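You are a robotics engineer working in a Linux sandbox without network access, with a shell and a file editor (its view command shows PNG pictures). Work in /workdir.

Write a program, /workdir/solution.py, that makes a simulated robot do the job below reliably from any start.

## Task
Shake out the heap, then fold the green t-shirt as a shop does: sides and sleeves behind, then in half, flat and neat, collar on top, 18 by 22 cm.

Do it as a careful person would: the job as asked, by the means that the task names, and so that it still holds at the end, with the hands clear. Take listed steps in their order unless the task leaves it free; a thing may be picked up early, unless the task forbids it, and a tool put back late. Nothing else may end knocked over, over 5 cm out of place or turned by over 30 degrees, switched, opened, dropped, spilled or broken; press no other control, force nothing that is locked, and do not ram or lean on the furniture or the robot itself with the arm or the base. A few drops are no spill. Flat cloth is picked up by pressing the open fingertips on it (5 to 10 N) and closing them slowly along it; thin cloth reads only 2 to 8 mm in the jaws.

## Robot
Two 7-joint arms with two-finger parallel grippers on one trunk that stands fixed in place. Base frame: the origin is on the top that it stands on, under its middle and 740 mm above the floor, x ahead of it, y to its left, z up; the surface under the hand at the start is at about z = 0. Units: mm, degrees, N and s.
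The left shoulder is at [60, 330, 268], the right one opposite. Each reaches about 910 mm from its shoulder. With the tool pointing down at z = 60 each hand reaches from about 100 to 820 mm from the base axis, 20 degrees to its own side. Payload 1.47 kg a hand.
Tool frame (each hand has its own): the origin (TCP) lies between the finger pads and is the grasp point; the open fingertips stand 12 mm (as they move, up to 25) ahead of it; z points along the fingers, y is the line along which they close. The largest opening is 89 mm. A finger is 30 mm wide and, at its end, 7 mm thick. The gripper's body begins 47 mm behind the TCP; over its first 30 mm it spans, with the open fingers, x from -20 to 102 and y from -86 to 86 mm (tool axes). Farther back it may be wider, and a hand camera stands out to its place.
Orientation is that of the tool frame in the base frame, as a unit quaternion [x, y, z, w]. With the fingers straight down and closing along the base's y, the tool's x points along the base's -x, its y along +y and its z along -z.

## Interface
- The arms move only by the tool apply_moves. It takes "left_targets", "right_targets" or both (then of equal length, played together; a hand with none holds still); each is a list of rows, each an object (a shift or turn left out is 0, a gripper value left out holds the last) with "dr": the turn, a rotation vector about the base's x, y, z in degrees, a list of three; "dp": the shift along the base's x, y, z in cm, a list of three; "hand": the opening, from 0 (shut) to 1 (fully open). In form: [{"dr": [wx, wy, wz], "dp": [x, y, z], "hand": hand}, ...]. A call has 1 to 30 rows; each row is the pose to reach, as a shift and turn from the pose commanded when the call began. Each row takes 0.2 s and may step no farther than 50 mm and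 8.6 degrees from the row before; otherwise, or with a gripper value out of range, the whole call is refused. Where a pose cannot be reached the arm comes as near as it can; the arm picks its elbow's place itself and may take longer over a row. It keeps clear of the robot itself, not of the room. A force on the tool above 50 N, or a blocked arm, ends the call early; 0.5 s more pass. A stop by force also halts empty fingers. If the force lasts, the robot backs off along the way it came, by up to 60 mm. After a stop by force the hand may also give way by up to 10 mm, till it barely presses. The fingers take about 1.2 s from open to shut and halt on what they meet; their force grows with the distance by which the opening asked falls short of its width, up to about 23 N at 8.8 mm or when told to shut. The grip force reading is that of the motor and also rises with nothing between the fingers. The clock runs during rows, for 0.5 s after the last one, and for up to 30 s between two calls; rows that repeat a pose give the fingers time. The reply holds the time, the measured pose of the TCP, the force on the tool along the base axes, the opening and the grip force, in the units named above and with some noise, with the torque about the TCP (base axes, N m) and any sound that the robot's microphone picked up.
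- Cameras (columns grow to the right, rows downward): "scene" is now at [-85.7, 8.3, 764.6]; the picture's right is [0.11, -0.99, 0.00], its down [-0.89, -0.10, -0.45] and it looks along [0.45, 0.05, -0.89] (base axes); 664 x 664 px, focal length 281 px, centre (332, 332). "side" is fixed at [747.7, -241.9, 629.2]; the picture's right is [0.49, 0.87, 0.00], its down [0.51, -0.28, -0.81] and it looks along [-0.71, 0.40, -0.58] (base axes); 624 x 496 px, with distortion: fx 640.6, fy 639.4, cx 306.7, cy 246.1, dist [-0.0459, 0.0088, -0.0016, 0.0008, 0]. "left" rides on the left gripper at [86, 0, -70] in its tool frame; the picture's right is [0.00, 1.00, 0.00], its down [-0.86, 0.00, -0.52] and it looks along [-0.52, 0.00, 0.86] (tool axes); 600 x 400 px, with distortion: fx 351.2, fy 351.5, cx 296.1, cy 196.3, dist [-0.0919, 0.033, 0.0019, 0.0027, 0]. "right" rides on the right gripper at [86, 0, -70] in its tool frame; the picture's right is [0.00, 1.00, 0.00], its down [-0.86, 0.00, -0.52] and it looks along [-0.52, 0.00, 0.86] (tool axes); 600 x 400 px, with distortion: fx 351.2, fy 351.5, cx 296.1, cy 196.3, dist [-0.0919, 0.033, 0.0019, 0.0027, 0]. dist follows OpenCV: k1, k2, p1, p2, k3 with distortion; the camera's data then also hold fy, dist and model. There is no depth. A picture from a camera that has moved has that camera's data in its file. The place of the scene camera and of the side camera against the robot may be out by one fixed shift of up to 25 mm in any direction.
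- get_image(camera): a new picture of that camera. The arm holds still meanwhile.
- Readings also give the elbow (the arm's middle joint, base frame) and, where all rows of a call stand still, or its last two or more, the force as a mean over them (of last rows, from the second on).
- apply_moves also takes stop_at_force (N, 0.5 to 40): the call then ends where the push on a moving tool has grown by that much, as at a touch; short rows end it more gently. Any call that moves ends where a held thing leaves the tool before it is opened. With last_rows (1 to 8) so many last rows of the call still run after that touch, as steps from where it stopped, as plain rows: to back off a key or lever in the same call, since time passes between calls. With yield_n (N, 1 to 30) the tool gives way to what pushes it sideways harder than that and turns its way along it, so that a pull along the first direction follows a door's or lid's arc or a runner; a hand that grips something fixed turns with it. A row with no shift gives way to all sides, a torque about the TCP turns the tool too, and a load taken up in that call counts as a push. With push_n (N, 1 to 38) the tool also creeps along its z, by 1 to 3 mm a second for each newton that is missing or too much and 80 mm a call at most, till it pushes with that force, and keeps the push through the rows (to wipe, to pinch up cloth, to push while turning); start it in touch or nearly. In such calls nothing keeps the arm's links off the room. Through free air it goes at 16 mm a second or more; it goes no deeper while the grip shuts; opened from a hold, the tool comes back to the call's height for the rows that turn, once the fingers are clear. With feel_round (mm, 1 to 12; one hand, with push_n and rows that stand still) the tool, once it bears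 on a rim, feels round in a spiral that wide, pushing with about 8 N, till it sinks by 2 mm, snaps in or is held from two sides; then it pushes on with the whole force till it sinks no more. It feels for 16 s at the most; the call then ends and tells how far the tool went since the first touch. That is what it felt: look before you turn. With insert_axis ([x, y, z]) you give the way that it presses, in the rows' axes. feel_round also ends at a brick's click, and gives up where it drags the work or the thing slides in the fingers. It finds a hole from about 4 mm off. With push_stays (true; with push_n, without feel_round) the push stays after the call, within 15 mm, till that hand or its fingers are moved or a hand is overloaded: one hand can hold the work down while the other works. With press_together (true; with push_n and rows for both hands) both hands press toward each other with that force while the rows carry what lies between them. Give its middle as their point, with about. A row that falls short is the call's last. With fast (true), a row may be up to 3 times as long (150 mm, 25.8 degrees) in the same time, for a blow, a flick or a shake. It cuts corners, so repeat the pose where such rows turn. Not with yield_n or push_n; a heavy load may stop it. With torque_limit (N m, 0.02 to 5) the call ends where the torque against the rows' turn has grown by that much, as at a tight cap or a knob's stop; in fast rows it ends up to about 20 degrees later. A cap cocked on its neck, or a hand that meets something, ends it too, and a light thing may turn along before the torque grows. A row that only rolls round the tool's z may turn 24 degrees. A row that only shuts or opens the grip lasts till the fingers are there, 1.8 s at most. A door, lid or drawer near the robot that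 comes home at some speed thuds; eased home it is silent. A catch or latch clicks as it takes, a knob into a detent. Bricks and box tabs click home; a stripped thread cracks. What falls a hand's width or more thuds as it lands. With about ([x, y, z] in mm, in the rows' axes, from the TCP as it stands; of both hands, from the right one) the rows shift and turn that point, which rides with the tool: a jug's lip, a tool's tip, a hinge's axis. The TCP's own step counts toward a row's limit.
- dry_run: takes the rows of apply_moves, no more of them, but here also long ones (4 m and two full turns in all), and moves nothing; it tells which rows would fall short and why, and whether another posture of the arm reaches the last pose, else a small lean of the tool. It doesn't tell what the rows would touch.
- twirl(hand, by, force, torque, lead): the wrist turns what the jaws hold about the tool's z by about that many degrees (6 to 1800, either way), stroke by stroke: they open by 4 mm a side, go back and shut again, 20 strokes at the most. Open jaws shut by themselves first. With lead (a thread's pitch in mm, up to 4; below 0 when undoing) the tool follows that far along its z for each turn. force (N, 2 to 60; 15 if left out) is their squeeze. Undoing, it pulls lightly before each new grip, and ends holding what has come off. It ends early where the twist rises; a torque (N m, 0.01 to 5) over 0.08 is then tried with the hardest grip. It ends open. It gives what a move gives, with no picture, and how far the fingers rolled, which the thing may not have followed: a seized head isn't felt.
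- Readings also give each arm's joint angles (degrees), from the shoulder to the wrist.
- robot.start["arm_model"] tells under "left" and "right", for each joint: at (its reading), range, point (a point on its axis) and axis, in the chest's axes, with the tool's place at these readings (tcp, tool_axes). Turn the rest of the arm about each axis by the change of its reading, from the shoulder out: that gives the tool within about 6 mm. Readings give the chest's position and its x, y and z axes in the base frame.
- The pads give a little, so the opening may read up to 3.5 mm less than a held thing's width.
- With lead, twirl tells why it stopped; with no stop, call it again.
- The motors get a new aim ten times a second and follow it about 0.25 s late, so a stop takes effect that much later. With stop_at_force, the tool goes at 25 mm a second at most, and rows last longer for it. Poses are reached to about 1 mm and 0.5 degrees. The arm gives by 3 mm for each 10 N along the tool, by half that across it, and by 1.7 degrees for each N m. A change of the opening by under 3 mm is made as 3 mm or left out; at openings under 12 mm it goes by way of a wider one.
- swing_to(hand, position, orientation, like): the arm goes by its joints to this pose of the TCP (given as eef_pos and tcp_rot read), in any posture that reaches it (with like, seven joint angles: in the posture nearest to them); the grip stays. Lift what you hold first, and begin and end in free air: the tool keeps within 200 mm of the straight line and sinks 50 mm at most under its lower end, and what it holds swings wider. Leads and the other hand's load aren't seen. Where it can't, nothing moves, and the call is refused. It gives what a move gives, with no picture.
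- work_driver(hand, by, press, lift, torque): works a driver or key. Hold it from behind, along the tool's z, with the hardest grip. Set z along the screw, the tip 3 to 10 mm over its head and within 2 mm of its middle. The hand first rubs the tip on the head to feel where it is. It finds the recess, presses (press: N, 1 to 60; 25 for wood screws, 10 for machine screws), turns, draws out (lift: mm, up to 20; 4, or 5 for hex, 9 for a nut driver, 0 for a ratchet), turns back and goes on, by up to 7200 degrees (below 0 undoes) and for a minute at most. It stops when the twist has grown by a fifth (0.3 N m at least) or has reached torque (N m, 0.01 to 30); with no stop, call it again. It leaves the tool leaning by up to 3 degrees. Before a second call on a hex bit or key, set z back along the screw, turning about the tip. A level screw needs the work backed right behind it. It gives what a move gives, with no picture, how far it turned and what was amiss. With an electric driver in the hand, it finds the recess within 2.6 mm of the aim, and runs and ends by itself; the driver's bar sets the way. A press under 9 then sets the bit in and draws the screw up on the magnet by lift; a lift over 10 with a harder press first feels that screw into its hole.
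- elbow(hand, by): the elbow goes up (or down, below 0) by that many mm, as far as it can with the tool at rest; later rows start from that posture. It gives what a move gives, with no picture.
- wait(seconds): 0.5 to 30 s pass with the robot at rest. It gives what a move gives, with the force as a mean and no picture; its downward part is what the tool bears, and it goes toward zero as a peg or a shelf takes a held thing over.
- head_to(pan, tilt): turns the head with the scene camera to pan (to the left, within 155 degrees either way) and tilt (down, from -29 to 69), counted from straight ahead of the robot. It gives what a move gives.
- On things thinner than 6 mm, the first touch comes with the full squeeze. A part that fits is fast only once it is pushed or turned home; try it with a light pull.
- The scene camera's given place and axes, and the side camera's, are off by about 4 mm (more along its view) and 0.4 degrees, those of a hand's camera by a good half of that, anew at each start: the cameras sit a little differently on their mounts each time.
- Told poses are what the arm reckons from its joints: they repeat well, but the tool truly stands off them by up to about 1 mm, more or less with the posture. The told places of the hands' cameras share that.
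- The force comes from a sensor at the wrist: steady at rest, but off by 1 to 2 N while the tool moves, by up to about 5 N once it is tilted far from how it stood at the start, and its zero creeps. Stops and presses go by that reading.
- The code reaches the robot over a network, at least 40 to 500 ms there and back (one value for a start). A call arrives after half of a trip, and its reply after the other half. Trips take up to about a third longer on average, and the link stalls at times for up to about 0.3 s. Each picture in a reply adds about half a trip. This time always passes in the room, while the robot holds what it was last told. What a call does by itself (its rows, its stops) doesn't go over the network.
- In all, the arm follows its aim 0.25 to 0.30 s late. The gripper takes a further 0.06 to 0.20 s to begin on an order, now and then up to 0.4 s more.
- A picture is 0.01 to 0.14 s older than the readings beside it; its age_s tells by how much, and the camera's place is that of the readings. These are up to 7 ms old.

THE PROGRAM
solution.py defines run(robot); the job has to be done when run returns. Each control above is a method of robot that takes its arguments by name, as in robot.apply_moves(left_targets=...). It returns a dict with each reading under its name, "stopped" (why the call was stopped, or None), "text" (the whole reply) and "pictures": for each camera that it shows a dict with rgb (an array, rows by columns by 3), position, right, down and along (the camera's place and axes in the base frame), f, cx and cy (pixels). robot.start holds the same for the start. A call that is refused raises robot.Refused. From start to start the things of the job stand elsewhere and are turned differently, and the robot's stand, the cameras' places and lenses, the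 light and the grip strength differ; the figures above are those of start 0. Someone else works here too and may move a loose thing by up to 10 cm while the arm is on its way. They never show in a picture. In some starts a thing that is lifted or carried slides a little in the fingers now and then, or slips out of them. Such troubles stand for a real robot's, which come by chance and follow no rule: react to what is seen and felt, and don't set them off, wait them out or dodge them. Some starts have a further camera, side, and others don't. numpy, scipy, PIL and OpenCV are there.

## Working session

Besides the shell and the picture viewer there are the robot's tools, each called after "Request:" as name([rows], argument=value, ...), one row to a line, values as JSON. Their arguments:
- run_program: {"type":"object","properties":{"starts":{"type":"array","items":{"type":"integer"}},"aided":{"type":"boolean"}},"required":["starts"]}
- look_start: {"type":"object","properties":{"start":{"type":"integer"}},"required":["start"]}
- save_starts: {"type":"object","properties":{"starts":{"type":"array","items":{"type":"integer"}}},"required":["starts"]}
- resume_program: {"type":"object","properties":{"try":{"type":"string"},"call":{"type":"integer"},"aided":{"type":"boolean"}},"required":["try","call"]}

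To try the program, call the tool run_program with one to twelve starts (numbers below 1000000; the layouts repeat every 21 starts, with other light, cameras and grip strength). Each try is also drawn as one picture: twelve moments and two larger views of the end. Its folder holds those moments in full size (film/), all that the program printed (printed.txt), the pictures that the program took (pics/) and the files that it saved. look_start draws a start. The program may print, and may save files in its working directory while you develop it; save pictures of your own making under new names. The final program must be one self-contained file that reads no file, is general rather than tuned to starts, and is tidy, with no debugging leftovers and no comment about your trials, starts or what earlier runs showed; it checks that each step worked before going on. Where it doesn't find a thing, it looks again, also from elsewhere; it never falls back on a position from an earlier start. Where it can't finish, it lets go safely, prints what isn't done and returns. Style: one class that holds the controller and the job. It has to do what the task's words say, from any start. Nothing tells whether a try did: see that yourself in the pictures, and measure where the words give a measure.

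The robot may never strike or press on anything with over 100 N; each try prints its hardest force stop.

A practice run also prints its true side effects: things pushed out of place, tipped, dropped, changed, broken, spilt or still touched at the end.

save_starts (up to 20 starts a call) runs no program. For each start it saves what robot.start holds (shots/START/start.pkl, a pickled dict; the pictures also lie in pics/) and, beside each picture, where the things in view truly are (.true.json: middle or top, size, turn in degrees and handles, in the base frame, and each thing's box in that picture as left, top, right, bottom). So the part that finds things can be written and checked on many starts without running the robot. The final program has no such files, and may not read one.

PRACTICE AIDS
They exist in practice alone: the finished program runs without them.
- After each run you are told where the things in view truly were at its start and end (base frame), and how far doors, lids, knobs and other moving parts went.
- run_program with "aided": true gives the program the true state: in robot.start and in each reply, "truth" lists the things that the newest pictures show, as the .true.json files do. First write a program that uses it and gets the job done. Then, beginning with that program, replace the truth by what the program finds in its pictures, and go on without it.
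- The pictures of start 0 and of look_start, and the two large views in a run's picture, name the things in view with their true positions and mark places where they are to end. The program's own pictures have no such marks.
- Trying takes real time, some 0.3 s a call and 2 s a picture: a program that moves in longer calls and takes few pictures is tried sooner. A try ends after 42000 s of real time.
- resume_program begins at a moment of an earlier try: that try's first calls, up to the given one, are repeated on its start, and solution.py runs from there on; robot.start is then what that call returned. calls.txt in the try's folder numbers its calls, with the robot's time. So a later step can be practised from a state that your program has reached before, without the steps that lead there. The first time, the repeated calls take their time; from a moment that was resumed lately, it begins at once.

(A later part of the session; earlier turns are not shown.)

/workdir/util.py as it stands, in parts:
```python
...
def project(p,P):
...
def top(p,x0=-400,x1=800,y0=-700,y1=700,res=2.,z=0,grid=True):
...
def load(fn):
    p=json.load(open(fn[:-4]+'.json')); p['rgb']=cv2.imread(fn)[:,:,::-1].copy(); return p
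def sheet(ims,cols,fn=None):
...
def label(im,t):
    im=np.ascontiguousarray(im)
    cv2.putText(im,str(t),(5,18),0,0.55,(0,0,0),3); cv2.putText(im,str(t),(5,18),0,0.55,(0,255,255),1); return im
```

Request:
run_program(starts=[0,7,1,8,14,13], aided=true)

```text
start 0: the program ran to its end; ended at 76 s after 45 calls; force stops 0; side effects: fair tee is still touched; picture: runs/006_start0/film.png
truly, at the start (base frame, mm): green t-shirt middle [300.0, 16.0, 28.0], its own corners (two of the hem, then the upper outer ends) [[365.0, 7.0, 2.0], [325.0, 90.0, 2.0], [291.0, 113.0, 1.0], [355.0, -59.0, 1.0]], the middle of its top edge [199.0, 23.0, 2.0], 20% lying open
truly, at the end (base frame, mm): green t-shirt middle [246.0, -36.0, 58.0], its own corners (two of the hem, then the upper outer ends) [[275.0, -214.0, 84.0], [326.0, -61.0, 13.0], [273.0, 241.0, 107.0], [269.0, -172.0, 1.0]], the middle of its top edge [294.0, 65.0, 3.0], 26% lying open
091668
  [apply_moves] real 64 t 56.9   l [298, 112, 60, 60, 0, 0] F[-0.2, 0.4, 0.1] w50.0 el[6, 291, 558] r [298, -241, 89, 0, 14, 0] F[0.2, 0.0, -0.1] w6.6 el[2, -305, 559]
  [apply_moves] real 26 t 58.0   l [298, 112, 8, 60, 0, 0] F[0.0, 0.5, 0.1] w50.0 el[79, 291, 562] r [298, -241, 89, 0, 14, 0] F[0.0, 0.0, -0.1] w6.6 el[1, -305, 559]
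   truth left {'own_corners': [[317.0, -231.0, 78.0], [324.0, -143.0, 2.0], [311.0, 130.0, 1.0], [184.0, -112.0, 1.0]], 'neck': [269.0, -15.0, 2.0], 'lies_open': 0.33, 'top_z': 116.0}
  [apply_moves] real 191 t 66.2   l [300, 111, 3, 60, 0, 0] F[-0.3, 0.9, 7.4] w5.6 el[90, 293, 562] r [298, -241, 89, 0, 14, 0] F[0.0, -0.1, -0.2] w6.6 el[2, -305, 559]
apart 351.2756849128641
  [apply_moves] real 53 t 68.6   l [378, 176, 450, 60, 0, 0] F[0.0, 0.4, -0.5] w5.2 el[10, 304, 560] r [378, -177, 449, 0, 0, 0] F[0.1, 0.0, -0.4] w6.6 el[9, -306, 560]
   truth scene {'own_corners': [[399.0, -167.0, 442.0], [370.0, -71.0, 223.0], [388.0, 193.0, 463.0], [304.0, -167.0, 227.0]], 'neck': [379.0, 65.0, 256.0], 'lies_open': 0.21, 'top_z': 470.0}
  [apply_moves] real 21 t 69.8   l [378, 189, 451, 60, 0, 0] F[0.1, 0.5, -0.4] w5.2 el[7, 305, 560] r [378, -189, 448, 0, 0, 0] F[0.1, 0.1, -0.4] w6.6 el[6, -306, 560]
  [apply_moves] real 18 t 70.8   l [379, 201, 451, 60, 0, 0] F[0.3, -0.4, -0.3] w5.2 el[5, 305, 559] r [378, -201, 449, 0, 0, 0] F[0.1, 0.3, -0.3] w6.6 el[3, -307, 559]
  [apply_moves] real 16 t 71.7   l [378, 213, 451, 60, 0, 0] F[0.0, -0.4, 0.2] w5.2 el[1, 305, 559] r [378, -213, 448, 0, 0, 0] F[-0.1, 0.6, -0.4] w6.6 el[0, -308, 559]
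  [apply_moves] real 17 t 72.7   l [378, 224, 451, 60, 0, 0] F[0.0, -1.7, -0.3] w5.2 el[-1, 306, 558] r [379, -224, 448, 0, 0, 0] F[0.2, 1.7, -0.4] w6.6 el[-2, -308, 558]
   truth scene {'own_corners': [[399.0, -214.0, 442.0], [367.0, -56.0, 263.0], [388.0, 240.0, 463.0], [318.0, -172.0, 235.0]], 'neck': [366.0, 69.0, 283.0], 'lies_open': 0.15, 'top_z': 471.0}
   truth side {'own_corners': [[399.0, -215.0, 442.0], [368.0, -56.0, 263.0], [388.0, 240.0, 463.0], [320.0, -173.0, 235.0]], 'neck': [365.0, 69.0, 284.0], 'lies_open': 0.15, 'top_z': 471.0}
  [apply_moves] real 45 t 76.0   l [258, 224, 100, 60, 25, 0] F[-0.4, -1.1, -1.0] w5.2 el[14, 308, 561] r [258, -225, 98, 0, 25, 0] F[-0.2, 1.4, -0.2] w6.6 el[13, -308, 561]
   truth scene {'own_corners': [[274.0, -215.0, 84.0], [326.0, -61.0, 13.0], [273.0, 241.0, 107.0], [269.0, -172.0, 1.0]], 'neck': [294.0, 65.0, 3.0], 'lies_open': 0.26, 'top_z': 128.0}

start 7: the program ran to its end; ended at 68 s after 46 calls; force stops 0; side effects: fair tee is still touched; picture: runs/006_start7/film.png
truly, at the start (base frame, mm): green t-shirt middle [297.0, 26.0, 28.0], its own corners (two of the hem, then the upper outer ends) [[362.0, 16.0, 2.0], [323.0, 99.0, 2.0], [289.0, 122.0, 1.0], [351.0, -50.0, 1.0]], the middle of its top edge [196.0, 34.0, 2.0], 20% lying open
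truly, at the end (base frame, mm): green t-shirt middle [263.0, -5.0, 75.0], its own corners (two of the hem, then the upper outer ends) [[239.0, -198.0, 96.0], [333.0, 23.0, 2.0], [263.0, 217.0, 64.0], [276.0, -209.0, 95.0]], the middle of its top edge [253.0, -9.0, 7.0], 20% lying open
[apply_moves] real 54 t 52.0   l [179, 32, 8, -46, 0, 0] F[0.0, 0.0, 0.1] w50.4 el[56, 288, 563] r [299, -241, 91, 0, 15, 0] F[0.3, 0.5, 0.2] w3.9 el[2, -304, 559]
   truth left {'own_corners': [[275.0, -237.0, 83.0], [325.0, -84.0, 2.0], [231.0, 48.0, 7.0], [317.0, -241.0, 89.0]], 'neck': [282.0, -140.0, 6.0], 'lies_open': 0.25, 'top_z': 115.0}
  [apply_moves] real 122 t 55.9   l [180, 30, 3, -46, 0, 0] F[0.4, 0.1, 6.0] w4.5 el[68, 284, 562] r [299, -241, 91, 0, 15, 0] F[0.3, 0.8, 0.6] w3.9 el[2, -304, 559]
apart 295.7816351346529
  [apply_moves] real 92 t 59.2   l [379, 149, 450, -46, 0, 0] F[-0.2, -0.2, -0.4] w4.5 el[33, 327, 564] r [378, -149, 449, 0, 0, 0] F[0.1, 0.0, -0.3] w3.9 el[20, -302, 562]
   truth scene {'own_corners': [[358.0, -146.0, 435.0], [397.0, 58.0, 259.0], [390.0, 163.0, 425.0], [396.0, -149.0, 453.0]], 'neck': [367.0, -9.0, 300.0], 'lies_open': 0.21, 'top_z': 470.0}
  [apply_moves] real 24 t 60.3   l [379, 162, 449, -46, 0, 0] F[-0.1, -0.6, -0.4] w4.5 el[28, 328, 564] r [377, -161, 450, 0, 0, 0] F[0.0, 0.3, 0.2] w3.9 el[15, -303, 561]
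  [apply_moves] real 23 t 61.2   l [378, 174, 450, -46, 0, 0] F[-0.1, -0.3, -0.1] w4.5 el[23, 331, 563] r [378, -173, 450, 0, 0, 0] F[0.2, 0.4, 0.0] w3.9 el[11, -303, 560]
  [apply_moves] real 23 t 62.1   l [379, 185, 449, -46, 0, 0] F[-0.1, -0.9, -0.2] w4.5 el[20, 332, 563] r [377, -185, 450, 0, 0, 0] F[0.0, 0.7, -0.2] w3.9 el[7, -304, 560]
  [apply_moves] real 34 t 63.1   l [378, 197, 449, -46, 0, 0] F[-0.4, -1.5, -0.4] w4.5 el[15, 334, 562] r [378, -197, 449, 0, 0, 0] F[0.1, 1.2, -0.2] w4.5 el[4, -304, 559]
  [apply_moves] real 25 t 64.0   l [379, 208, 450, -47, 0, 0] F[-0.5, -3.6, -0.3] w4.5 el[13, 335, 562] r [377, -208, 450, 0, 0, 0] F[0.3, 3.5, -0.3] w4.5 el[1, -305, 559]
   truth scene {'own_corners': [[360.0, -197.0, 439.0], [393.0, 51.0, 279.0], [391.0, 216.0, 420.0], [395.0, -208.0, 453.0]], 'neck': [375.0, -6.0, 348.0], 'lies_open': 0.17, 'top_z': 473.0}
   truth side {'own_corners': [[360.0, -197.0, 439.0], [402.0, 49.0, 279.0], [390.0, 217.0, 420.0], [396.0, -208.0, 453.0]], 'neck': [374.0, -6.0, 348.0], 'lies_open': 0.17, 'top_z': 473.0}
  [apply_moves] real 76 t 67.2   l [259, 210, 100, -46, 25, 0] F[-0.2, -4.2, 0.1] w4.5 el[30, 332, 564] r [258, -208, 100, 0, 25, 0] F[1.3, 4.4, 0.4] w4.5 el[15, -305, 561]
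   truth scene {'own_corners': [[239.0, -198.0, 96.0], [333.0, 23.0, 2.0], [263.0, 217.0, 64.0], [276.0, -209.0, 95.0]], 'neck': [253.0, -9.0, 7.0], 'lies_open': 0.19, 'top_z': 126.0}

start 1: the program ran to its end; ended at 73 s after 45 calls; force stops 0; side effects: fair tee is still touched; picture: runs/006_start1/film.png
truly, at the start (base frame, mm): green t-shirt middle [259.0, -51.0, 28.0], its own corners (two of the hem, then the upper outer ends) [[312.0, -90.0, 2.0], [315.0, 2.0, 2.0], [295.0, 38.0, 1.0], [272.0, -144.0, 1.0]], the middle of its top edge [172.0, 2.0, 2.0], 20% lying open
truly, at the end (base frame, mm): green t-shirt middle [255.0, 8.0, 60.0], its own corners (two of the hem, then the upper outer ends) [[256.0, -115.0, 2.0], [271.0, -218.0, 92.0], [330.0, -57.0, 1.0], [224.0, 218.0, 35.0]], the middle of its top edge [285.0, 159.0, 2.0], 27% lying open
 60, 97, 0, 0] F[0.5, 0.2, 0.0] w50.5 el[-66, 319, 537] r [299, -241, 91, 0, 15, 0] F[-0.1, 0.7, -0.5] w4.5 el[2, -306, 559]
  [apply_moves] real 29 t 54.3   l [232, 118, 7, 97, 0, 0] F[0.4, 0.3, 0.3] w50.5 el[5, 293, 558] r [299, -241, 91, 0, 15, 0] F[-0.2, 0.6, -0.1] w4.5 el[2, -306, 559]
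   truth left {'own_corners': [[315.0, -195.0, 2.0], [313.0, -240.0, 85.0], [314.0, -62.0, 1.0], [148.0, 87.0, 1.0]], 'neck': [275.0, 80.0, 2.0], 'lies_open': 0.35, 'top_z': 122.0}
  [apply_moves] real 222 t 62.2   l [234, 117, 3, 97, 0, 0] F[0.5, 0.4, 6.0] w5.5 el[14, 291, 559] r [299, -240, 91, 0, 15, 0] F[0.3, 0.5, -0.4] w4.5 el[2, -306, 559]
apart 362.96819522880503
   prepare left -2 -> 10 [ 17. -11.  39. 168.  20.  21. 135.]
  [swing_to] real 35 t 63.5   l [235, 116, 3, 97, 0, 0] F[-0.5, 1.0, 4.8] w5.5 el[32, 303, 563] r [299, -241, 91, 0, 15, 0] F[0.4, 0.3, -0.3] w4.5 el[2, -306, 559]
  [apply_moves] real 77 t 66.6   l [380, 181, 450, 97, 0, 0] F[0.2, 0.1, -0.5] w5.2 el[16, 321, 562] r [377, -183, 451, 0, 0, 0] F[0.2, 0.5, -0.7] w4.5 el[9, -305, 560]
   truth scene {'own_corners': [[368.0, -108.0, 250.0], [393.0, -183.0, 449.0], [395.0, -52.0, 177.0], [363.0, 183.0, 380.0]], 'neck': [377.0, 158.0, 320.0], 'lies_open': 0.2, 'top_z': 478.0}
  [apply_moves] real 23 t 67.7   l [380, 194, 450, 97, 0, 0] F[0.3, -0.2, -0.4] w5.2 el[12, 322, 562] r [377, -195, 450, 0, 0, 0] F[0.0, 0.5, -0.2] w4.5 el[5, -305, 560]
  [apply_moves] real 20 t 68.6   l [380, 206, 450, 97, 0, 0] F[0.1, -0.5, -0.3] w5.2 el[9, 323, 561] r [378, -207, 450, 0, 0, 0] F[0.0, 1.0, -0.5] w4.5 el[2, -306, 559]
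  [apply_moves] real 17 t 69.5   l [380, 217, 450, 97, 0, 0] F[0.2, -1.5, -0.7] w5.2 el[6, 324, 561] r [377, -219, 451, 0, 0, 0] F[0.2, 1.8, -0.3] w4.5 el[0, -307, 559]
   truth scene {'own_corners': [[329.0, -95.0, 283.0], [393.0, -218.0, 449.0], [371.0, -52.0, 206.0], [356.0, 215.0, 381.0]], 'neck': [364.0, 167.0, 329.0], 'lies_open': 0.16, 'top_z': 478.0}
   truth side {'own_corners': [[328.0, -95.0, 283.0], [393.0, -218.0, 449.0], [377.0, -53.0, 206.0], [356.0, 215.0, 381.0]], 'neck': [365.0, 167.0, 329.0], 'lies_open': 0.16, 'top_z': 478.0}
  [apply_moves] real 59 t 72.7   l [260, 218, 99, 97, 25, 0] F[-0.2, -1.9, 0.3] w5.2 el[24, 325, 563] r [258, -219, 100, 0, 25, 0] F[0.4, 2.1, -0.3] w4.5 el[15, -310, 562]
   truth scene {'own_corners': [[256.0, -116.0, 2.0], [271.0, -218.0, 92.0], [330.0, -57.0, 1.0], [225.0, 218.0, 35.0]], 'neck': [285.0, 159.0, 2.0], 'lies_open': 0.27, 'top_z': 134.0}

start 8: the program ran to its end; ended at 66 s after 45 calls; force stops 0; side effects: fair tee is still touched; picture: runs/006_start8/film.png
truly, at the start (base frame, mm): green t-shirt middle [252.0, 11.0, 28.0], its own corners (two of the hem, then the upper outer ends) [[312.0, -16.0, 2.0], [297.0, 74.0, 2.0], [270.0, 105.0, 1.0], [284.0, -77.0, 1.0]], the middle of its top edge [156.0, 46.0, 2.0], 21% lying open
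truly, at the end (base frame, mm): green t-shirt middle [256.0, 6.0, 50.0], its own corners (two of the hem, then the upper outer ends) [[294.0, -207.0, 2.0], [263.0, -187.0, 8.0], [328.0, 104.0, 11.0], [294.0, 85.0, 1.0]], the middle of its top edge [266.0, 197.0, 113.0], 24% lying open
[apply_moves] real 48 t 53.3   l [334, 54, 60, 61, 0, 0] F[0.1, -0.6, 0.1] w49.5 el[93, 293, 562] r [300, -240, 90, 0, 15, 0] F[-0.2, -0.1, 0.1] w3.3 el[9, -316, 561]
  [apply_moves] real 30 t 54.3   l [335, 53, 2, 61, 0, 0] F[-0.1, -0.4, 3.0] w50.2 el[154, 287, 547] r [300, -240, 90, 0, 15, 0] F[-0.3, 0.2, 0.0] w3.3 el[9, -316, 561]
   truth left {'own_corners': [[326.0, -184.0, 17.0], [296.0, -218.0, 14.0], [242.0, -9.0, 1.0], [216.0, -73.0, 1.0]], 'neck': [340.0, 60.0, 8.0], 'lies_open': 0.31, 'top_z': 103.0}
  [apply_moves] real 84 t 57.2   l [336, 52, 3, 62, 0, 1] F[1.1, -0.3, 7.3] w5.0 el[153, 287, 548] r [300, -240, 90, 0, 15, 0] F[-0.4, 0.3, 0.1] w3.3 el[10, -316, 561]
apart 294.8307079595083
  [apply_moves] real 58 t 59.6   l [380, 149, 449, 62, 0, 0] F[0.5, -0.4, -0.5] w5.0 el[23, 308, 563] r [380, -147, 451, 0, 0, 0] F[-0.1, 0.0, -0.3] w3.3 el[27, -311, 563]
   truth scene {'own_corners': [[409.0, -188.0, 303.0], [403.0, -144.0, 355.0], [373.0, 137.0, 263.0], [349.0, 117.0, 215.0]], 'neck': [381.0, 150.0, 463.0], 'lies_open': 0.2, 'top_z': 475.0}
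  [apply_moves] real 19 t 60.6   l [379, 161, 449, 62, 0, 0] F[0.4, -0.3, -0.5] w5.0 el[18, 309, 562] r [380, -159, 450, 0, 0, 0] F[0.1, 0.3, -0.4] w3.3 el[22, -312, 563]
  [apply_moves] real 16 t 61.4   l [379, 173, 450, 62, 0, 0] F[-0.3, -0.2, -0.1] w5.0 el[14, 309, 561] r [380, -171, 450, 0, 0, 0] F[-0.1, 0.2, -0.3] w3.3 el[18, -313, 562]
  [apply_moves] real 18 t 62.2   l [379, 184, 450, 62, 0, 0] F[0.6, -1.1, 0.1] w5.0 el[11, 310, 561] r [380, -183, 450, 0, 0, 0] F[-0.2, 1.1, -0.4] w3.6 el[14, -314, 562]
  [apply_moves] real 17 t 63.0   l [379, 195, 449, 62, 0, 0] F[0.7, -5.2, -0.4] w5.0 el[7, 311, 560] r [379, -194, 450, 0, 0, 0] F[0.0, 5.1, -0.1] w4.0 el[10, -315, 561]
   truth scene {'own_corners': [[403.0, -199.0, 297.0], [393.0, -184.0, 352.0], [372.0, 120.0, 273.0], [346.0, 99.0, 226.0]], 'neck': [379.0, 197.0, 463.0], 'lies_open': 0.18, 'top_z': 474.0}
   truth side {'own_corners': [[397.0, -202.0, 296.0], [393.0, -183.0, 352.0], [370.0, 121.0, 274.0], [342.0, 100.0, 226.0]], 'neck': [380.0, 197.0, 464.0], 'lies_open': 0.18, 'top_z': 475.0}
  [apply_moves] real 65 t 66.0   l [260, 196, 100, 62, 25, 1] F[0.4, -4.7, -0.3] w5.0 el[22, 311, 563] r [260, -194, 101, 0, 25, 0] F[0.3, 5.0, 0.1] w4.0 el[27, -315, 564]
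   truth scene {'own_corners': [[294.0, -207.0, 2.0], [263.0, -187.0, 8.0], [328.0, 104.0, 11.0], [294.0, 85.0, 1.0]], 'neck': [266.0, 197.0, 113.0], 'lies_open': 0.24, 'top_z': 128.0}

start 14: the program ran to its end; ended at 67 s after 45 calls; force stops 0; side effects: fair tee is still touched; picture: runs/006_start14/film.png
truly, at the start (base frame, mm): green t-shirt middle [239.0, 95.0, 28.0], its own corners (two of the hem, then the upper outer ends) [[178.0, 121.0, 2.0], [196.0, 30.0, 2.0], [223.0, 0.0, 1.0], [205.0, 182.0, 1.0]], the middle of its top edge [335.0, 63.0, 2.0], 20% lying open
truly, at the end (base frame, mm): green t-shirt middle [272.0, 21.0, 53.0], its own corners (two of the hem, then the upper outer ends) [[288.0, -200.0, 97.0], [332.0, -113.0, 2.0], [322.0, 193.0, 1.0], [302.0, -12.0, 1.0]], the middle of its top edge [260.0, 191.0, 70.0], 27% lying open
ply_moves] real 24 t 52.9   l [198, 35, 8, -53, 0, 0] F[0.2, 0.0, -0.1] w50.4 el[63, 283, 562] r [299, -241, 88, 0, 14, 0] F[-0.2, 0.2, -0.3] w3.8 el[3, -304, 559]
   truth left {'own_corners': [[328.0, -235.0, 93.0], [285.0, -236.0, 69.0], [259.0, 50.0, 15.0], [303.0, -137.0, 1.0]], 'neck': [241.0, 24.0, 5.0], 'lies_open': 0.28, 'top_z': 116.0}
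  [apply_moves] real 93 t 56.6   l [200, 33, 3, -53, 0, 0] F[0.9, 0.4, 6.9] w4.9 el[75, 283, 561] r [299, -241, 88, 0, 14, 0] F[-0.3, 0.2, -0.1] w3.8 el[3, -304, 559]
apart 291.08598183492
  [apply_moves] real 66 t 59.3   l [379, 148, 450, -53, 0, 0] F[-0.2, 0.0, -0.9] w4.9 el[28, 315, 564] r [379, -147, 449, 0, 0, 0] F[0.1, 0.2, -0.3] w3.8 el[20, -302, 562]
   truth scene {'own_corners': [[405.0, -140.0, 460.0], [368.0, -144.0, 425.0], [399.0, 150.0, 297.0], [379.0, 39.0, 211.0]], 'neck': [387.0, 134.0, 428.0], 'lies_open': 0.17, 'top_z': 481.0}
  [apply_moves] real 20 t 60.3   l [378, 159, 450, -53, 0, 0] F[0.0, -0.2, -0.6] w4.9 el[23, 316, 563] r [379, -159, 448, 0, 0, 0] F[0.2, 0.0, -0.2] w3.8 el[15, -303, 561]
  [apply_moves] real 19 t 61.1   l [379, 171, 450, -53, 0, 0] F[0.1, -0.2, -0.6] w4.9 el[19, 317, 563] r [380, -171, 449, 0, 0, 0] F[0.2, 0.6, -0.4] w3.8 el[11, -303, 561]
  [apply_moves] real 21 t 61.9   l [379, 183, 450, -53, 0, 0] F[-0.1, -0.4, -0.5] w4.9 el[15, 318, 562] r [379, -184, 448, 0, 0, 0] F[0.1, 0.5, 0.0] w3.8 el[7, -304, 560]
  [apply_moves] real 21 t 62.7   l [378, 195, 450, -53, 0, 0] F[-0.1, -0.9, -0.6] w4.9 el[11, 319, 562] r [379, -195, 448, 0, 0, 0] F[0.2, 0.8, -0.3] w3.8 el[4, -304, 559]
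  [apply_moves] real 20 t 63.5   l [379, 207, 450, -53, 0, 0] F[-0.2, -1.8, -0.7] w4.9 el[9, 320, 561] r [379, -207, 448, 0, 0, 0] F[0.2, 1.7, -0.4] w3.8 el[1, -305, 559]
   truth scene {'own_corners': [[405.0, -200.0, 460.0], [361.0, -108.0, 275.0], [393.0, 215.0, 294.0], [348.0, 6.0, 264.0]], 'neck': [386.0, 190.0, 427.0], 'lies_open': 0.17, 'top_z': 480.0}
   truth side {'own_corners': [[405.0, -200.0, 460.0], [422.0, -108.0, 250.0], [428.0, 204.0, 292.0], [360.0, 1.0, 265.0]], 'neck': [387.0, 190.0, 427.0], 'lies_open': 0.18, 'top_z': 480.0}
  [apply_moves] real 59 t 66.5   l [258, 207, 100, -53, 25, 0] F[-0.5, -1.2, -0.6] w4.9 el[25, 317, 563] r [259, -207, 98, 0, 24, 0] F[-0.3, 1.9, -0.3] w3.8 el[17, -305, 562]
   truth scene {'own_corners': [[288.0, -200.0, 97.0], [332.0, -113.0, 2.0], [322.0, 193.0, 1.0], [302.0, -12.0, 1.0]], 'neck': [260.0, 191.0, 70.0], 'lies_open': 0.27, 'top_z': 129.0}

start 13: the program ran to its end; ended at 72 s after 45 calls; force stops 0; side effects: fair tee is still touched; picture: runs/006_start13/film.png
truly, at the start (base frame, mm): green t-shirt middle [325.0, 33.0, 28.0], its own corners (two of the hem, then the upper outer ends) [[390.0, 24.0, 2.0], [350.0, 107.0, 2.0], [317.0, 130.0, 1.0], [380.0, -43.0, 1.0]], the middle of its top edge [223.0, 41.0, 2.0], 21% lying open
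truly, at the end (base frame, mm): green t-shirt middle [284.0, -1.0, 55.0], its own corners (two of the hem, then the upper outer ends) [[422.0, -156.0, 2.0], [422.0, 153.0, 5.0], [267.0, 219.0, 112.0], [278.0, -220.0, 95.0]], the middle of its top edge [227.0, -11.0, 22.0], 45% lying open
.7 el[26, 317, 563] r [300, -240, 91, 0, 15, 0] F[-0.5, -0.2, -0.2] w4.0 el[3, -297, 558]
  [apply_moves] real 65 t 54.6   l [194, 112, 60, -54, 0, 0] F[-0.2, 0.0, -0.1] w49.6 el[-57, 369, 539] r [300, -240, 91, 0, 15, 0] F[-0.5, -0.3, -0.1] w4.0 el[3, -297, 558]
  [apply_moves] real 36 t 55.8   l [194, 111, 2, -54, 0, 0] F[-0.6, -0.1, 3.0] w49.6 el[13, 318, 562] r [300, -240, 91, 0, 15, 0] F[-0.5, -0.3, -0.2] w4.0 el[3, -297, 558]
   truth left {'own_corners': [[334.0, 4.0, 14.0], [342.0, 120.0, 2.0], [196.0, 115.0, 7.0], [319.0, -240.0, 89.0]], 'neck': [228.0, -91.0, 2.0], 'lies_open': 0.34, 'top_z': 116.0}
  [apply_moves] real 174 t 61.8   l [195, 110, 3, -54, 0, 0] F[0.6, 1.2, 7.5] w6.5 el[10, 320, 561] r [300, -240, 91, 0, 15, 0] F[-0.4, -0.2, 0.0] w4.0 el[3, -297, 558]
apart 368.13353100025455
   prepare left -12 -> -10 [ 24. -16.  43. 171.  29.  23. -14.]
  [apply_moves] real 93 t 65.2   l [379, 184, 450, -54, 0, 0] F[-0.4, 0.3, -0.7] w4.0 el[18, 331, 563] r [380, -184, 450, 0, 0, 0] F[-0.1, -0.1, -0.2] w4.0 el[9, -298, 560]
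   truth scene {'own_corners': [[364.0, -137.0, 149.0], [411.0, 167.0, 178.0], [381.0, 183.0, 464.0], [399.0, -184.0, 454.0]], 'neck': [357.0, -13.0, 324.0], 'lies_open': 0.17, 'top_z': 472.0}
  [apply_moves] real 24 t 66.4   l [379, 196, 449, -54, 0, 0] F[-0.3, -0.3, -0.4] w4.0 el[14, 332, 562] r [380, -196, 450, 0, 0, 0] F[-0.2, 0.1, 0.1] w4.0 el[5, -298, 559]
  [apply_moves] real 20 t 67.3   l [380, 208, 450, -54, 0, 0] F[-0.4, -0.4, -0.3] w4.0 el[11, 334, 562] r [379, -208, 450, 0, 0, 0] F[-0.1, 0.6, 0.0] w4.0 el[2, -299, 558]
  [apply_moves] real 20 t 68.2   l [379, 219, 450, -54, 0, 0] F[-0.4, -1.9, -0.3] w4.0 el[7, 335, 561] r [380, -220, 450, 0, 0, 0] F[0.0, 2.2, 0.0] w4.0 el[0, -299, 558]
   truth scene {'own_corners': [[372.0, -137.0, 171.0], [385.0, 161.0, 188.0], [380.0, 219.0, 465.0], [398.0, -220.0, 453.0]], 'neck': [350.0, -7.0, 368.0], 'lies_open': 0.15, 'top_z': 472.0}
   truth side {'own_corners': [[369.0, -136.0, 171.0], [387.0, 161.0, 187.0], [380.0, 219.0, 465.0], [398.0, -220.0, 453.0]], 'neck': [349.0, -7.0, 367.0], 'lies_open': 0.15, 'top_z': 472.0}
  [apply_moves] real 60 t 71.6   l [259, 219, 100, -54, 25, 0] F[-0.6, -2.4, -0.1] w4.0 el[25, 333, 564] r [259, -220, 100, 0, 25, 0] F[-0.8, 2.0, 0.0] w4.0 el[14, -300, 560]
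   truth scene {'own_corners': [[422.0, -156.0, 2.0], [422.0, 153.0, 5.0], [266.0, 219.0, 112.0], [278.0, -220.0, 95.0]], 'neck': [224.0, -11.0, 22.0], 'lies_open': 0.46, 'top_z': 127.0}
```

```bash
cd /workdir; cut -c1-230 runs/006_start0/printed.txt | head -42; cat > show.py <<'EOF'
import sys
from util import *
# usage: show.py out cam run1 run2 ...
out,cam=sys.argv[1:3]
rows=[]
for r in sys.argv[3:]:
    fs=sorted(glob.glob(f'runs/{r}/pics/*_{cam}.png'))[2:]
    ims=[]
    for f in fs:
        im=cv2.imread(f); p=json.load(open(f[:-4]+'.json'))
        u=project(p,[330,0,150]).astype(int); w=int(p['f']*0.62)
        im=cv2.getRectSubPix(im,(2*w,2*w),(float(u[0]),float(u[1])-w*0.15))
        ims.append(label(cv2.resize(im,(220,220),interpolation=cv2.INTER_AREA),r[4:]+' '+os.path.basename(f)[:3]))
    rows.append(sheet(ims,9))
sheet(rows,1,out)
EOF
python3 show.py v/a.png scene 006_start0 006_start7 006_start1 006_start8 006_start14 006_start13
```

```text
  [swing_to] real 8 t 3.9   l [430, 170, 431, 0, 0, 0] F[0.1, -0.1, 0.3] w88.9 el[51, 298, 564] r [419, -196, 293, 180, 0, 0] F[-0.1, 0.1, -0.1] w88.9 el[28, -367, 562]
  [swing_to] real 8 t 8.2   l [430, 170, 431, 0, 0, 0] F[0.1, -0.3, 0.3] w88.9 el[51, 298, 564] r [430, -170, 430, 0, 0, 0] F[0.0, 0.2, 0.0] w88.9 el[52, -298, 564]
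   truth left {'own_corners': [[365.0, 7.0, 2.0], [325.0, 90.0, 2.0], [291.0, 113.0, 1.0], [355.0, -59.0, 1.0]], 'neck': [199.0, 23.0, 2.0], 'lies_open': 0.2, 'top_z': 73.0}
   truth right {'own_corners': [[365.0, 7.0, 2.0], [325.0, 90.0, 2.0], [291.0, 113.0, 1.0], [355.0, -59.0, 1.0]], 'neck': [199.0, 23.0, 2.0], 'lies_open': 0.2, 'top_z': 73.0}
   truth scene {'own_corners': [[365.0, 7.0, 2.0], [325.0, 90.0, 2.0], [291.0, 113.0, 1.0], [355.0, -59.0, 1.0]], 'neck': [199.0, 23.0, 2.0], 'lies_open': 0.2, 'top_z': 73.0}
  [apply_moves] real 2 t 10.2   l [430, 170, 431, 0, 0, 0] F[0.0, -0.2, 0.1] w88.9 el[51, 298, 564] r [440, -290, 330, 0, 0, 0] F[0.2, -0.8, 0.0] w88.9 el[15, -291, 560]
   prepare left -4 -> 28 [  2. -10.  18.  90.   3. 100.  20.]
  [swing_to] real 3 t 11.6   l [430, 170, 430, 0, 0, 0] F[0.1, 0.2, 0.2] w88.9 el[56, 311, 565] r [440, -290, 330, 0, 0, 0] F[0.0, 0.1, -0.2] w88.9 el[15, -291, 560]
  [apply_moves] real 5 t 13.7   l [199, 24, 60, -4, 0, 0] F[0.1, -0.1, 0.3] w50.4 el[4, 305, 559] r [440, -290, 330, 0, 0, 0] F[-0.1, 0.0, -0.3] w88.9 el[15, -291, 560]
  [apply_moves] real 13 t 14.8   l [199, 23, 8, -4, 0, 0] F[0.3, 0.1, 0.6] w50.4 el[80, 282, 561] r [440, -290, 330, 0, 0, 0] F[-0.1, 0.0, -0.2] w88.9 el[15, -291, 560]
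   truth left {'own_corners': [[365.0, 7.0, 2.0], [325.0, 90.0, 2.0], [291.0, 113.0, 1.0], [355.0, -59.0, 1.0]], 'neck': [197.0, 23.0, 2.0], 'lies_open': 0.2, 'top_z': 73.0}
  [apply_moves] real 82 t 18.4   l [200, 21, 3, -4, 0, 0] F[0.0, 0.7, 6.3] w5.9 el[93, 281, 560] r [440, -290, 330, 0, 0, 0] F[-0.1, 0.1, -0.3] w88.9 el[15, -291, 560]
  [apply_moves] real 69 t 21.2   l [320, -78, 590, 0, -5, 35] F[0.0, 0.3, -0.5] w5.6 el[40, 308, 564] r [440, -290, 330, 0, 0, 0] F[0.0, 0.0, -0.2] w88.9 el[15, -291, 560]
   truth scene {'own_corners': [[369.0, -92.0, 213.0], [384.0, -28.0, 246.0], [303.0, -84.0, 429.0], [358.0, -123.0, 370.0]], 'neck': [320.0, -79.0, 590.0], 'lies_open': 0.1, 'top_z': 616.0}
  [apply_moves] real 57 t 24.2   l [319, -78, 591, 0, -5, 35] F[-0.1, 0.3, -0.3] w5.6 el[39, 308, 564] r [440, -290, 330, 0, 0, 0] F[0.0, 0.1, -0.1] w88.9 el[15, -291, 560]
   truth scene {'own_corners': [[369.0, -72.0, 210.0], [395.0, -23.0, 244.0], [304.0, -87.0, 428.0], [354.0, -111.0, 366.0]], 'neck': [320.0, -79.0, 590.0], 'lies_open': 0.1, 'top_z': 616.0}
  [apply_moves] real 66 t 27.8   l [299, 242, 89, 0, 15, 0] F[-0.6, 0.0, 0.0] w5.6 el[9, 319, 561] r [440, -290, 330, 0, 0, 0] F[0.0, 0.0, -0.2] w88.9 el[15, -291, 560]
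   truth scene {'own_corners': [[335.0, 12.0, 2.0], [368.0, 116.0, 1.0], [294.0, 190.0, 15.0], [334.0, 71.0, 35.0]], 'neck': [299.0, 241.0, 88.0], 'lies_open': 0.23, 'top_z': 113.0}
   truth right {'own_corners': [[335.0, 12.0, 2.0], [368.0, 116.0, 1.0], [294.0, 190.0, 15.0], [334.0, 71.0, 35.0]], 'neck': [299.0, 241.0, 88.0], 'lies_open': 0.23, 'top_z': 113.0}
tail [336.  16.] [-0.22155335  0.97514825] -77.19971498311617
  [apply_moves] real 68 t 31.3   l [299, 242, 90, 0, 15, 0] F[-0.5, 0.1, -0.3] w5.6 el[9, 319, 561] r [331, 37, 60, -77, 0, 0] F[0.0, -0.1, -0.3] w49.7 el[39, -185, 527]
  [apply_moves] real 48 t 33.3   l [299, 242, 90, 0, 15, 0] F[-0.3, -0.1, -0.3] w5.6 el[9, 319, 561] r [331, 38, 9, -77, 0, 0] F[0.2, 0.1, 0.1] w49.7 el[42, -151, 505]
   truth right {'own_corners': [[336.0, 13.0, 2.0], [368.0, 116.0, 1.0], [294.0, 190.0, 15.0], [331.0, 72.0, 33.0]], 'neck': [299.0, 241.0, 88.0], 'lies_open': 0.23, 'top_z': 113.0}
  [apply_moves] real 234 t 41.3   l [299, 242, 90, 0, 15, 0] F[-0.3, 0.1, -0.3] w5.6 el[9, 319, 561] r [333, 39, 4, -77, 0, -1] F[0.7, -0.3, 6.5] w7.7 el[42, -146, 501]
  [apply_moves] real 24 t 42.2   l [299, 242, 90, 0, 15, 0] F[-0.5, 0.2, -0.4] w47.6 el[10, 319, 561] r [330, 37, 38, -77, 0, 0] F[0.8, -0.2, -0.4] w7.7 el[36, -168, 516]
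  [apply_moves] real 49 t 44.6   l [449, 301, 330, 0, 0, 0] F[-0.1, -0.1, 0.2] w88.9 el[25, 322, 564] r [331, 38, 38, -77, 0, 0] F[0.2, -0.1, -0.3] w7.7 el[36, -167, 516]
  [apply_moves] real 52 t 47.1   l [449, 301, 330, 0, 0, 0] F[0.2, 0.1, 0.0] w88.9 el[25, 322, 564] r [319, 78, 588, 0, -6, -35] F[0.6, 0.5, -1.3] w6.6 el[30, -302, 563]
   truth scene {'own_corners': [[340.0, 89.0, 595.0], [336.0, 35.0, 344.0], [321.0, 90.0, 155.0], [263.0, 77.0, 358.0]], 'neck': [308.0, 77.0, 251.0], 'lies_open': 0.11, 'top_z': 608.0}
  [apply_moves] real 58 t 50.1   l [449, 301, 330, 0, 0, 0] F[0.1, 0.4, 0.1] w88.9 el[25, 322, 564] r [318, 78, 589, 0, -5, -35] F[0.2, -0.5, -0.9] w6.6 el[29, -301, 563]
   truth scene {'own_corners': [[340.0, 90.0, 594.0], [340.0, 36.0, 340.0], [329.0, 92.0, 152.0], [261.0, 82.0, 354.0]], 'neck': [317.0, 82.0, 248.0], 'lies_open': 0.11, 'top_z': 607.0}
  [apply_moves] real 84 t 53.6   l [449, 301, 330, 0, 0, 0] F[0.2, 0.4, -0.1] w88.9 el[25, 322, 564] r [298, -242, 88, 0, 15, 0] F[0.0, 0.1, -0.4] w6.6 el[3, -305, 559]
   truth scene {'own_corners': [[316.0, -231.0, 78.0], [324.0, -143.0, 2.0], [310.0, 130.0, 3.0], [184.0, -112.0, 1.0]], 'neck': [269.0, -15.0, 2.0], 'lies_open': 0.33, 'top_z': 115.0}
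   truth left {'own_corners': [[316.0, -231.0, 78.0], [324.0, -143.0, 2.0], [310.0, 130.0, 3.0], [184.0, -112.0, 1.0]], 'neck': [269.0, -15.0, 2.0], 'lies_open': 0.33, 'top_z': 115.0}
tail [310. 130.] [-0.49782187 -0.8672793 ] 60.14399927091668
  [apply_moves] real 64 t 56.9   l [298, 112, 60, 60, 0, 0] F[-0.2, 0.4, 0.1] w50.0 el[6, 291, 558] r [298, -241, 89, 0, 14, 0] F[0.2, 0.0, -0.1] w6.6 el[2, -305, 559]
  [apply_moves] real 26 t 58.0   l [298, 112, 8, 60, 0, 0] F[0.0, 0.5, 0.1] w50.0 el[79, 291, 562] r [298, -241, 89, 0, 14, 0] F[0.0, 0.0, -0.1] w6.6 el[1, -305, 559]
   truth left {'own_corners': [[317.0, -231.0, 78.0], [324.0, -143.0, 2.0], [311.0, 130.0, 1.0], [184.0, -112.0, 1.0]], 'neck': [269.0, -15.0, 2.0], 'lies_open': 0.33, 'top_z': 116.0}
  [apply_moves] real 191 t 66.2   l [300, 111, 3, 60, 0, 0] F[-0.3, 0.9, 7.4] w5.6 el[90, 293, 562] r [298, -241, 89, 0, 14, 0] F[0.0, -0.1, -0.2] w6.6 el[2, -305, 559]
apart 351.2756849128641
  [apply_moves] real 53 t 68.6   l [378, 176, 450, 60, 0, 0] F[0.0, 0.4, -0.5] w5.2 el[10, 304, 560] r [378, -177, 449, 0, 0, 0] F[0.1, 0.0, -0.4] w6.6 el[9, -306, 560]
   truth scene {'own_corners': [[399.0, -167.0, 442.0], [370.0, -71.0, 223.0], [388.0, 193.0, 463.0], [304.0, -167.0, 227.0]], 'neck': [379.0, 65.0, 256.0], 'lies_open': 0.21, 'top_z': 470.0}
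  [apply_moves] real 21 t 69.8   l [378, 189, 451, 60, 0, 0] F[0.1, 0.5, -0.4] w5.2 el[7, 305, 560] r [378, -189, 448, 0, 0, 0] F[0.1, 0.1, -0.4] w6.6 el[6, -306, 560]
```

View /workdir/v/a.png

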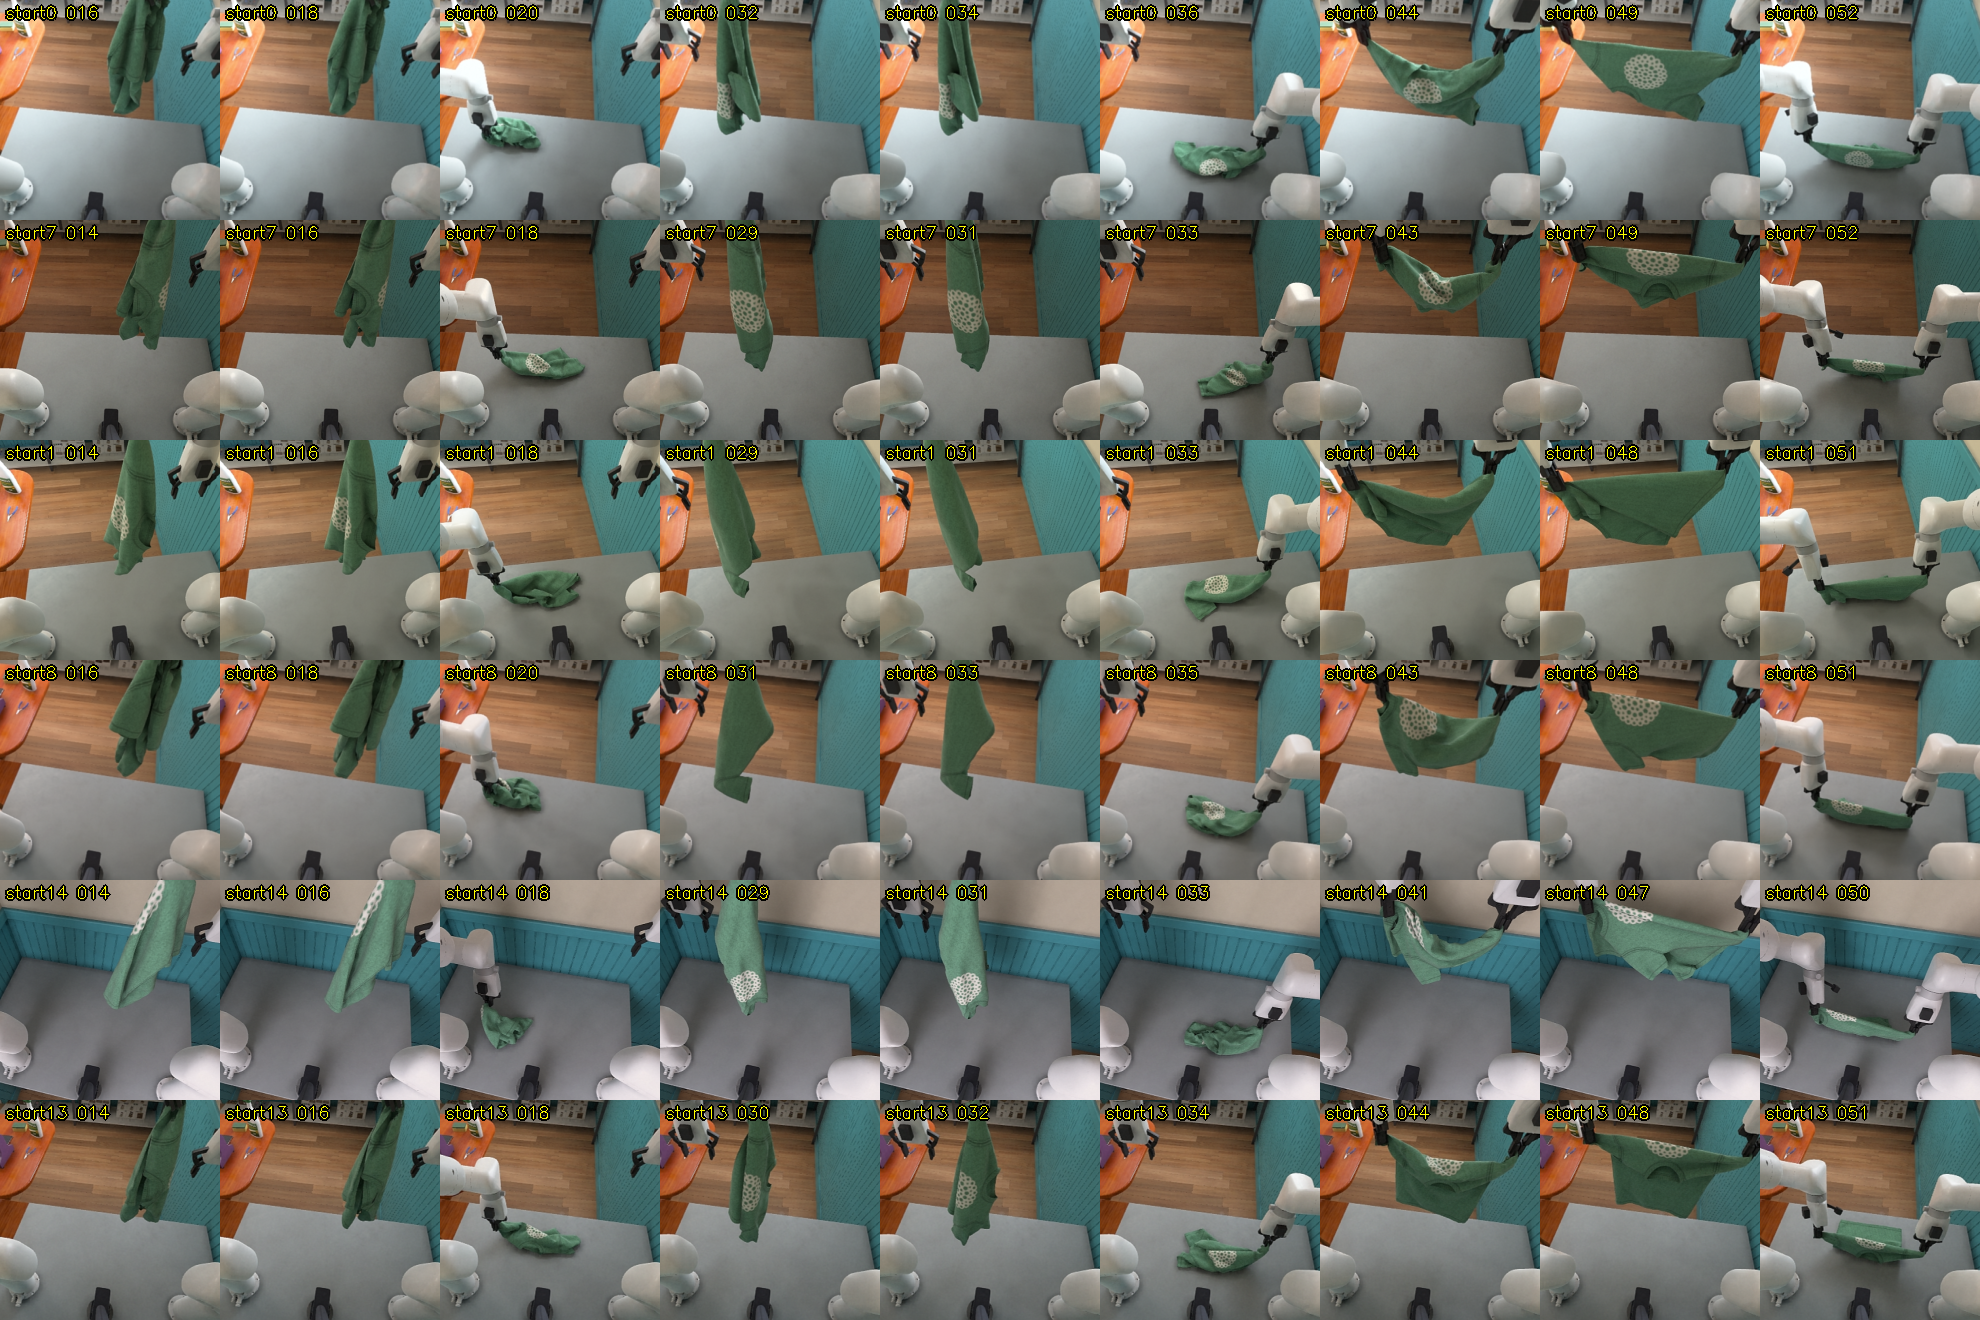

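```bash
cd /workdir; python3 -c "
from util import *
def plane(p,x,res=0.8):
    ys=np.arange(280,-280,-res); zs=np.arange(500,130,-res)
    Z,Y=np.meshgrid(zs,ys,indexing='ij'); uv=project(p,np.stack([np.full_like(Y,x),Y,Z],-1)).astype(np.float32)
    return cv2.remap(np.ascontiguousarray(p['rgb'][:,:,::-1]),uv[...,0],uv[...,1],cv2.INTER_CUBIC)
ims=[plane(load(f),378) for f in ['runs/006_start13/pics/048_scene.png',glob.glob('runs/006_start13/pics/*side.png')[0] if 0 else sorted(glob.glob('runs/006_start13/pics/*side.png'))[-1],'runs/006_start0/pics/049_scene.png','runs/006_start14/pics/047_scene.png']]
ims+=[top(load('runs/006_start13/pics/051_scene.png'),130,500,-280,280,0.8), cv2.imread(sorted(glob.glob('runs/006_start0/pics/*left.png'))[-2])]
sheet(ims,2,'v/a.png')"
```

```text
(no output)
```

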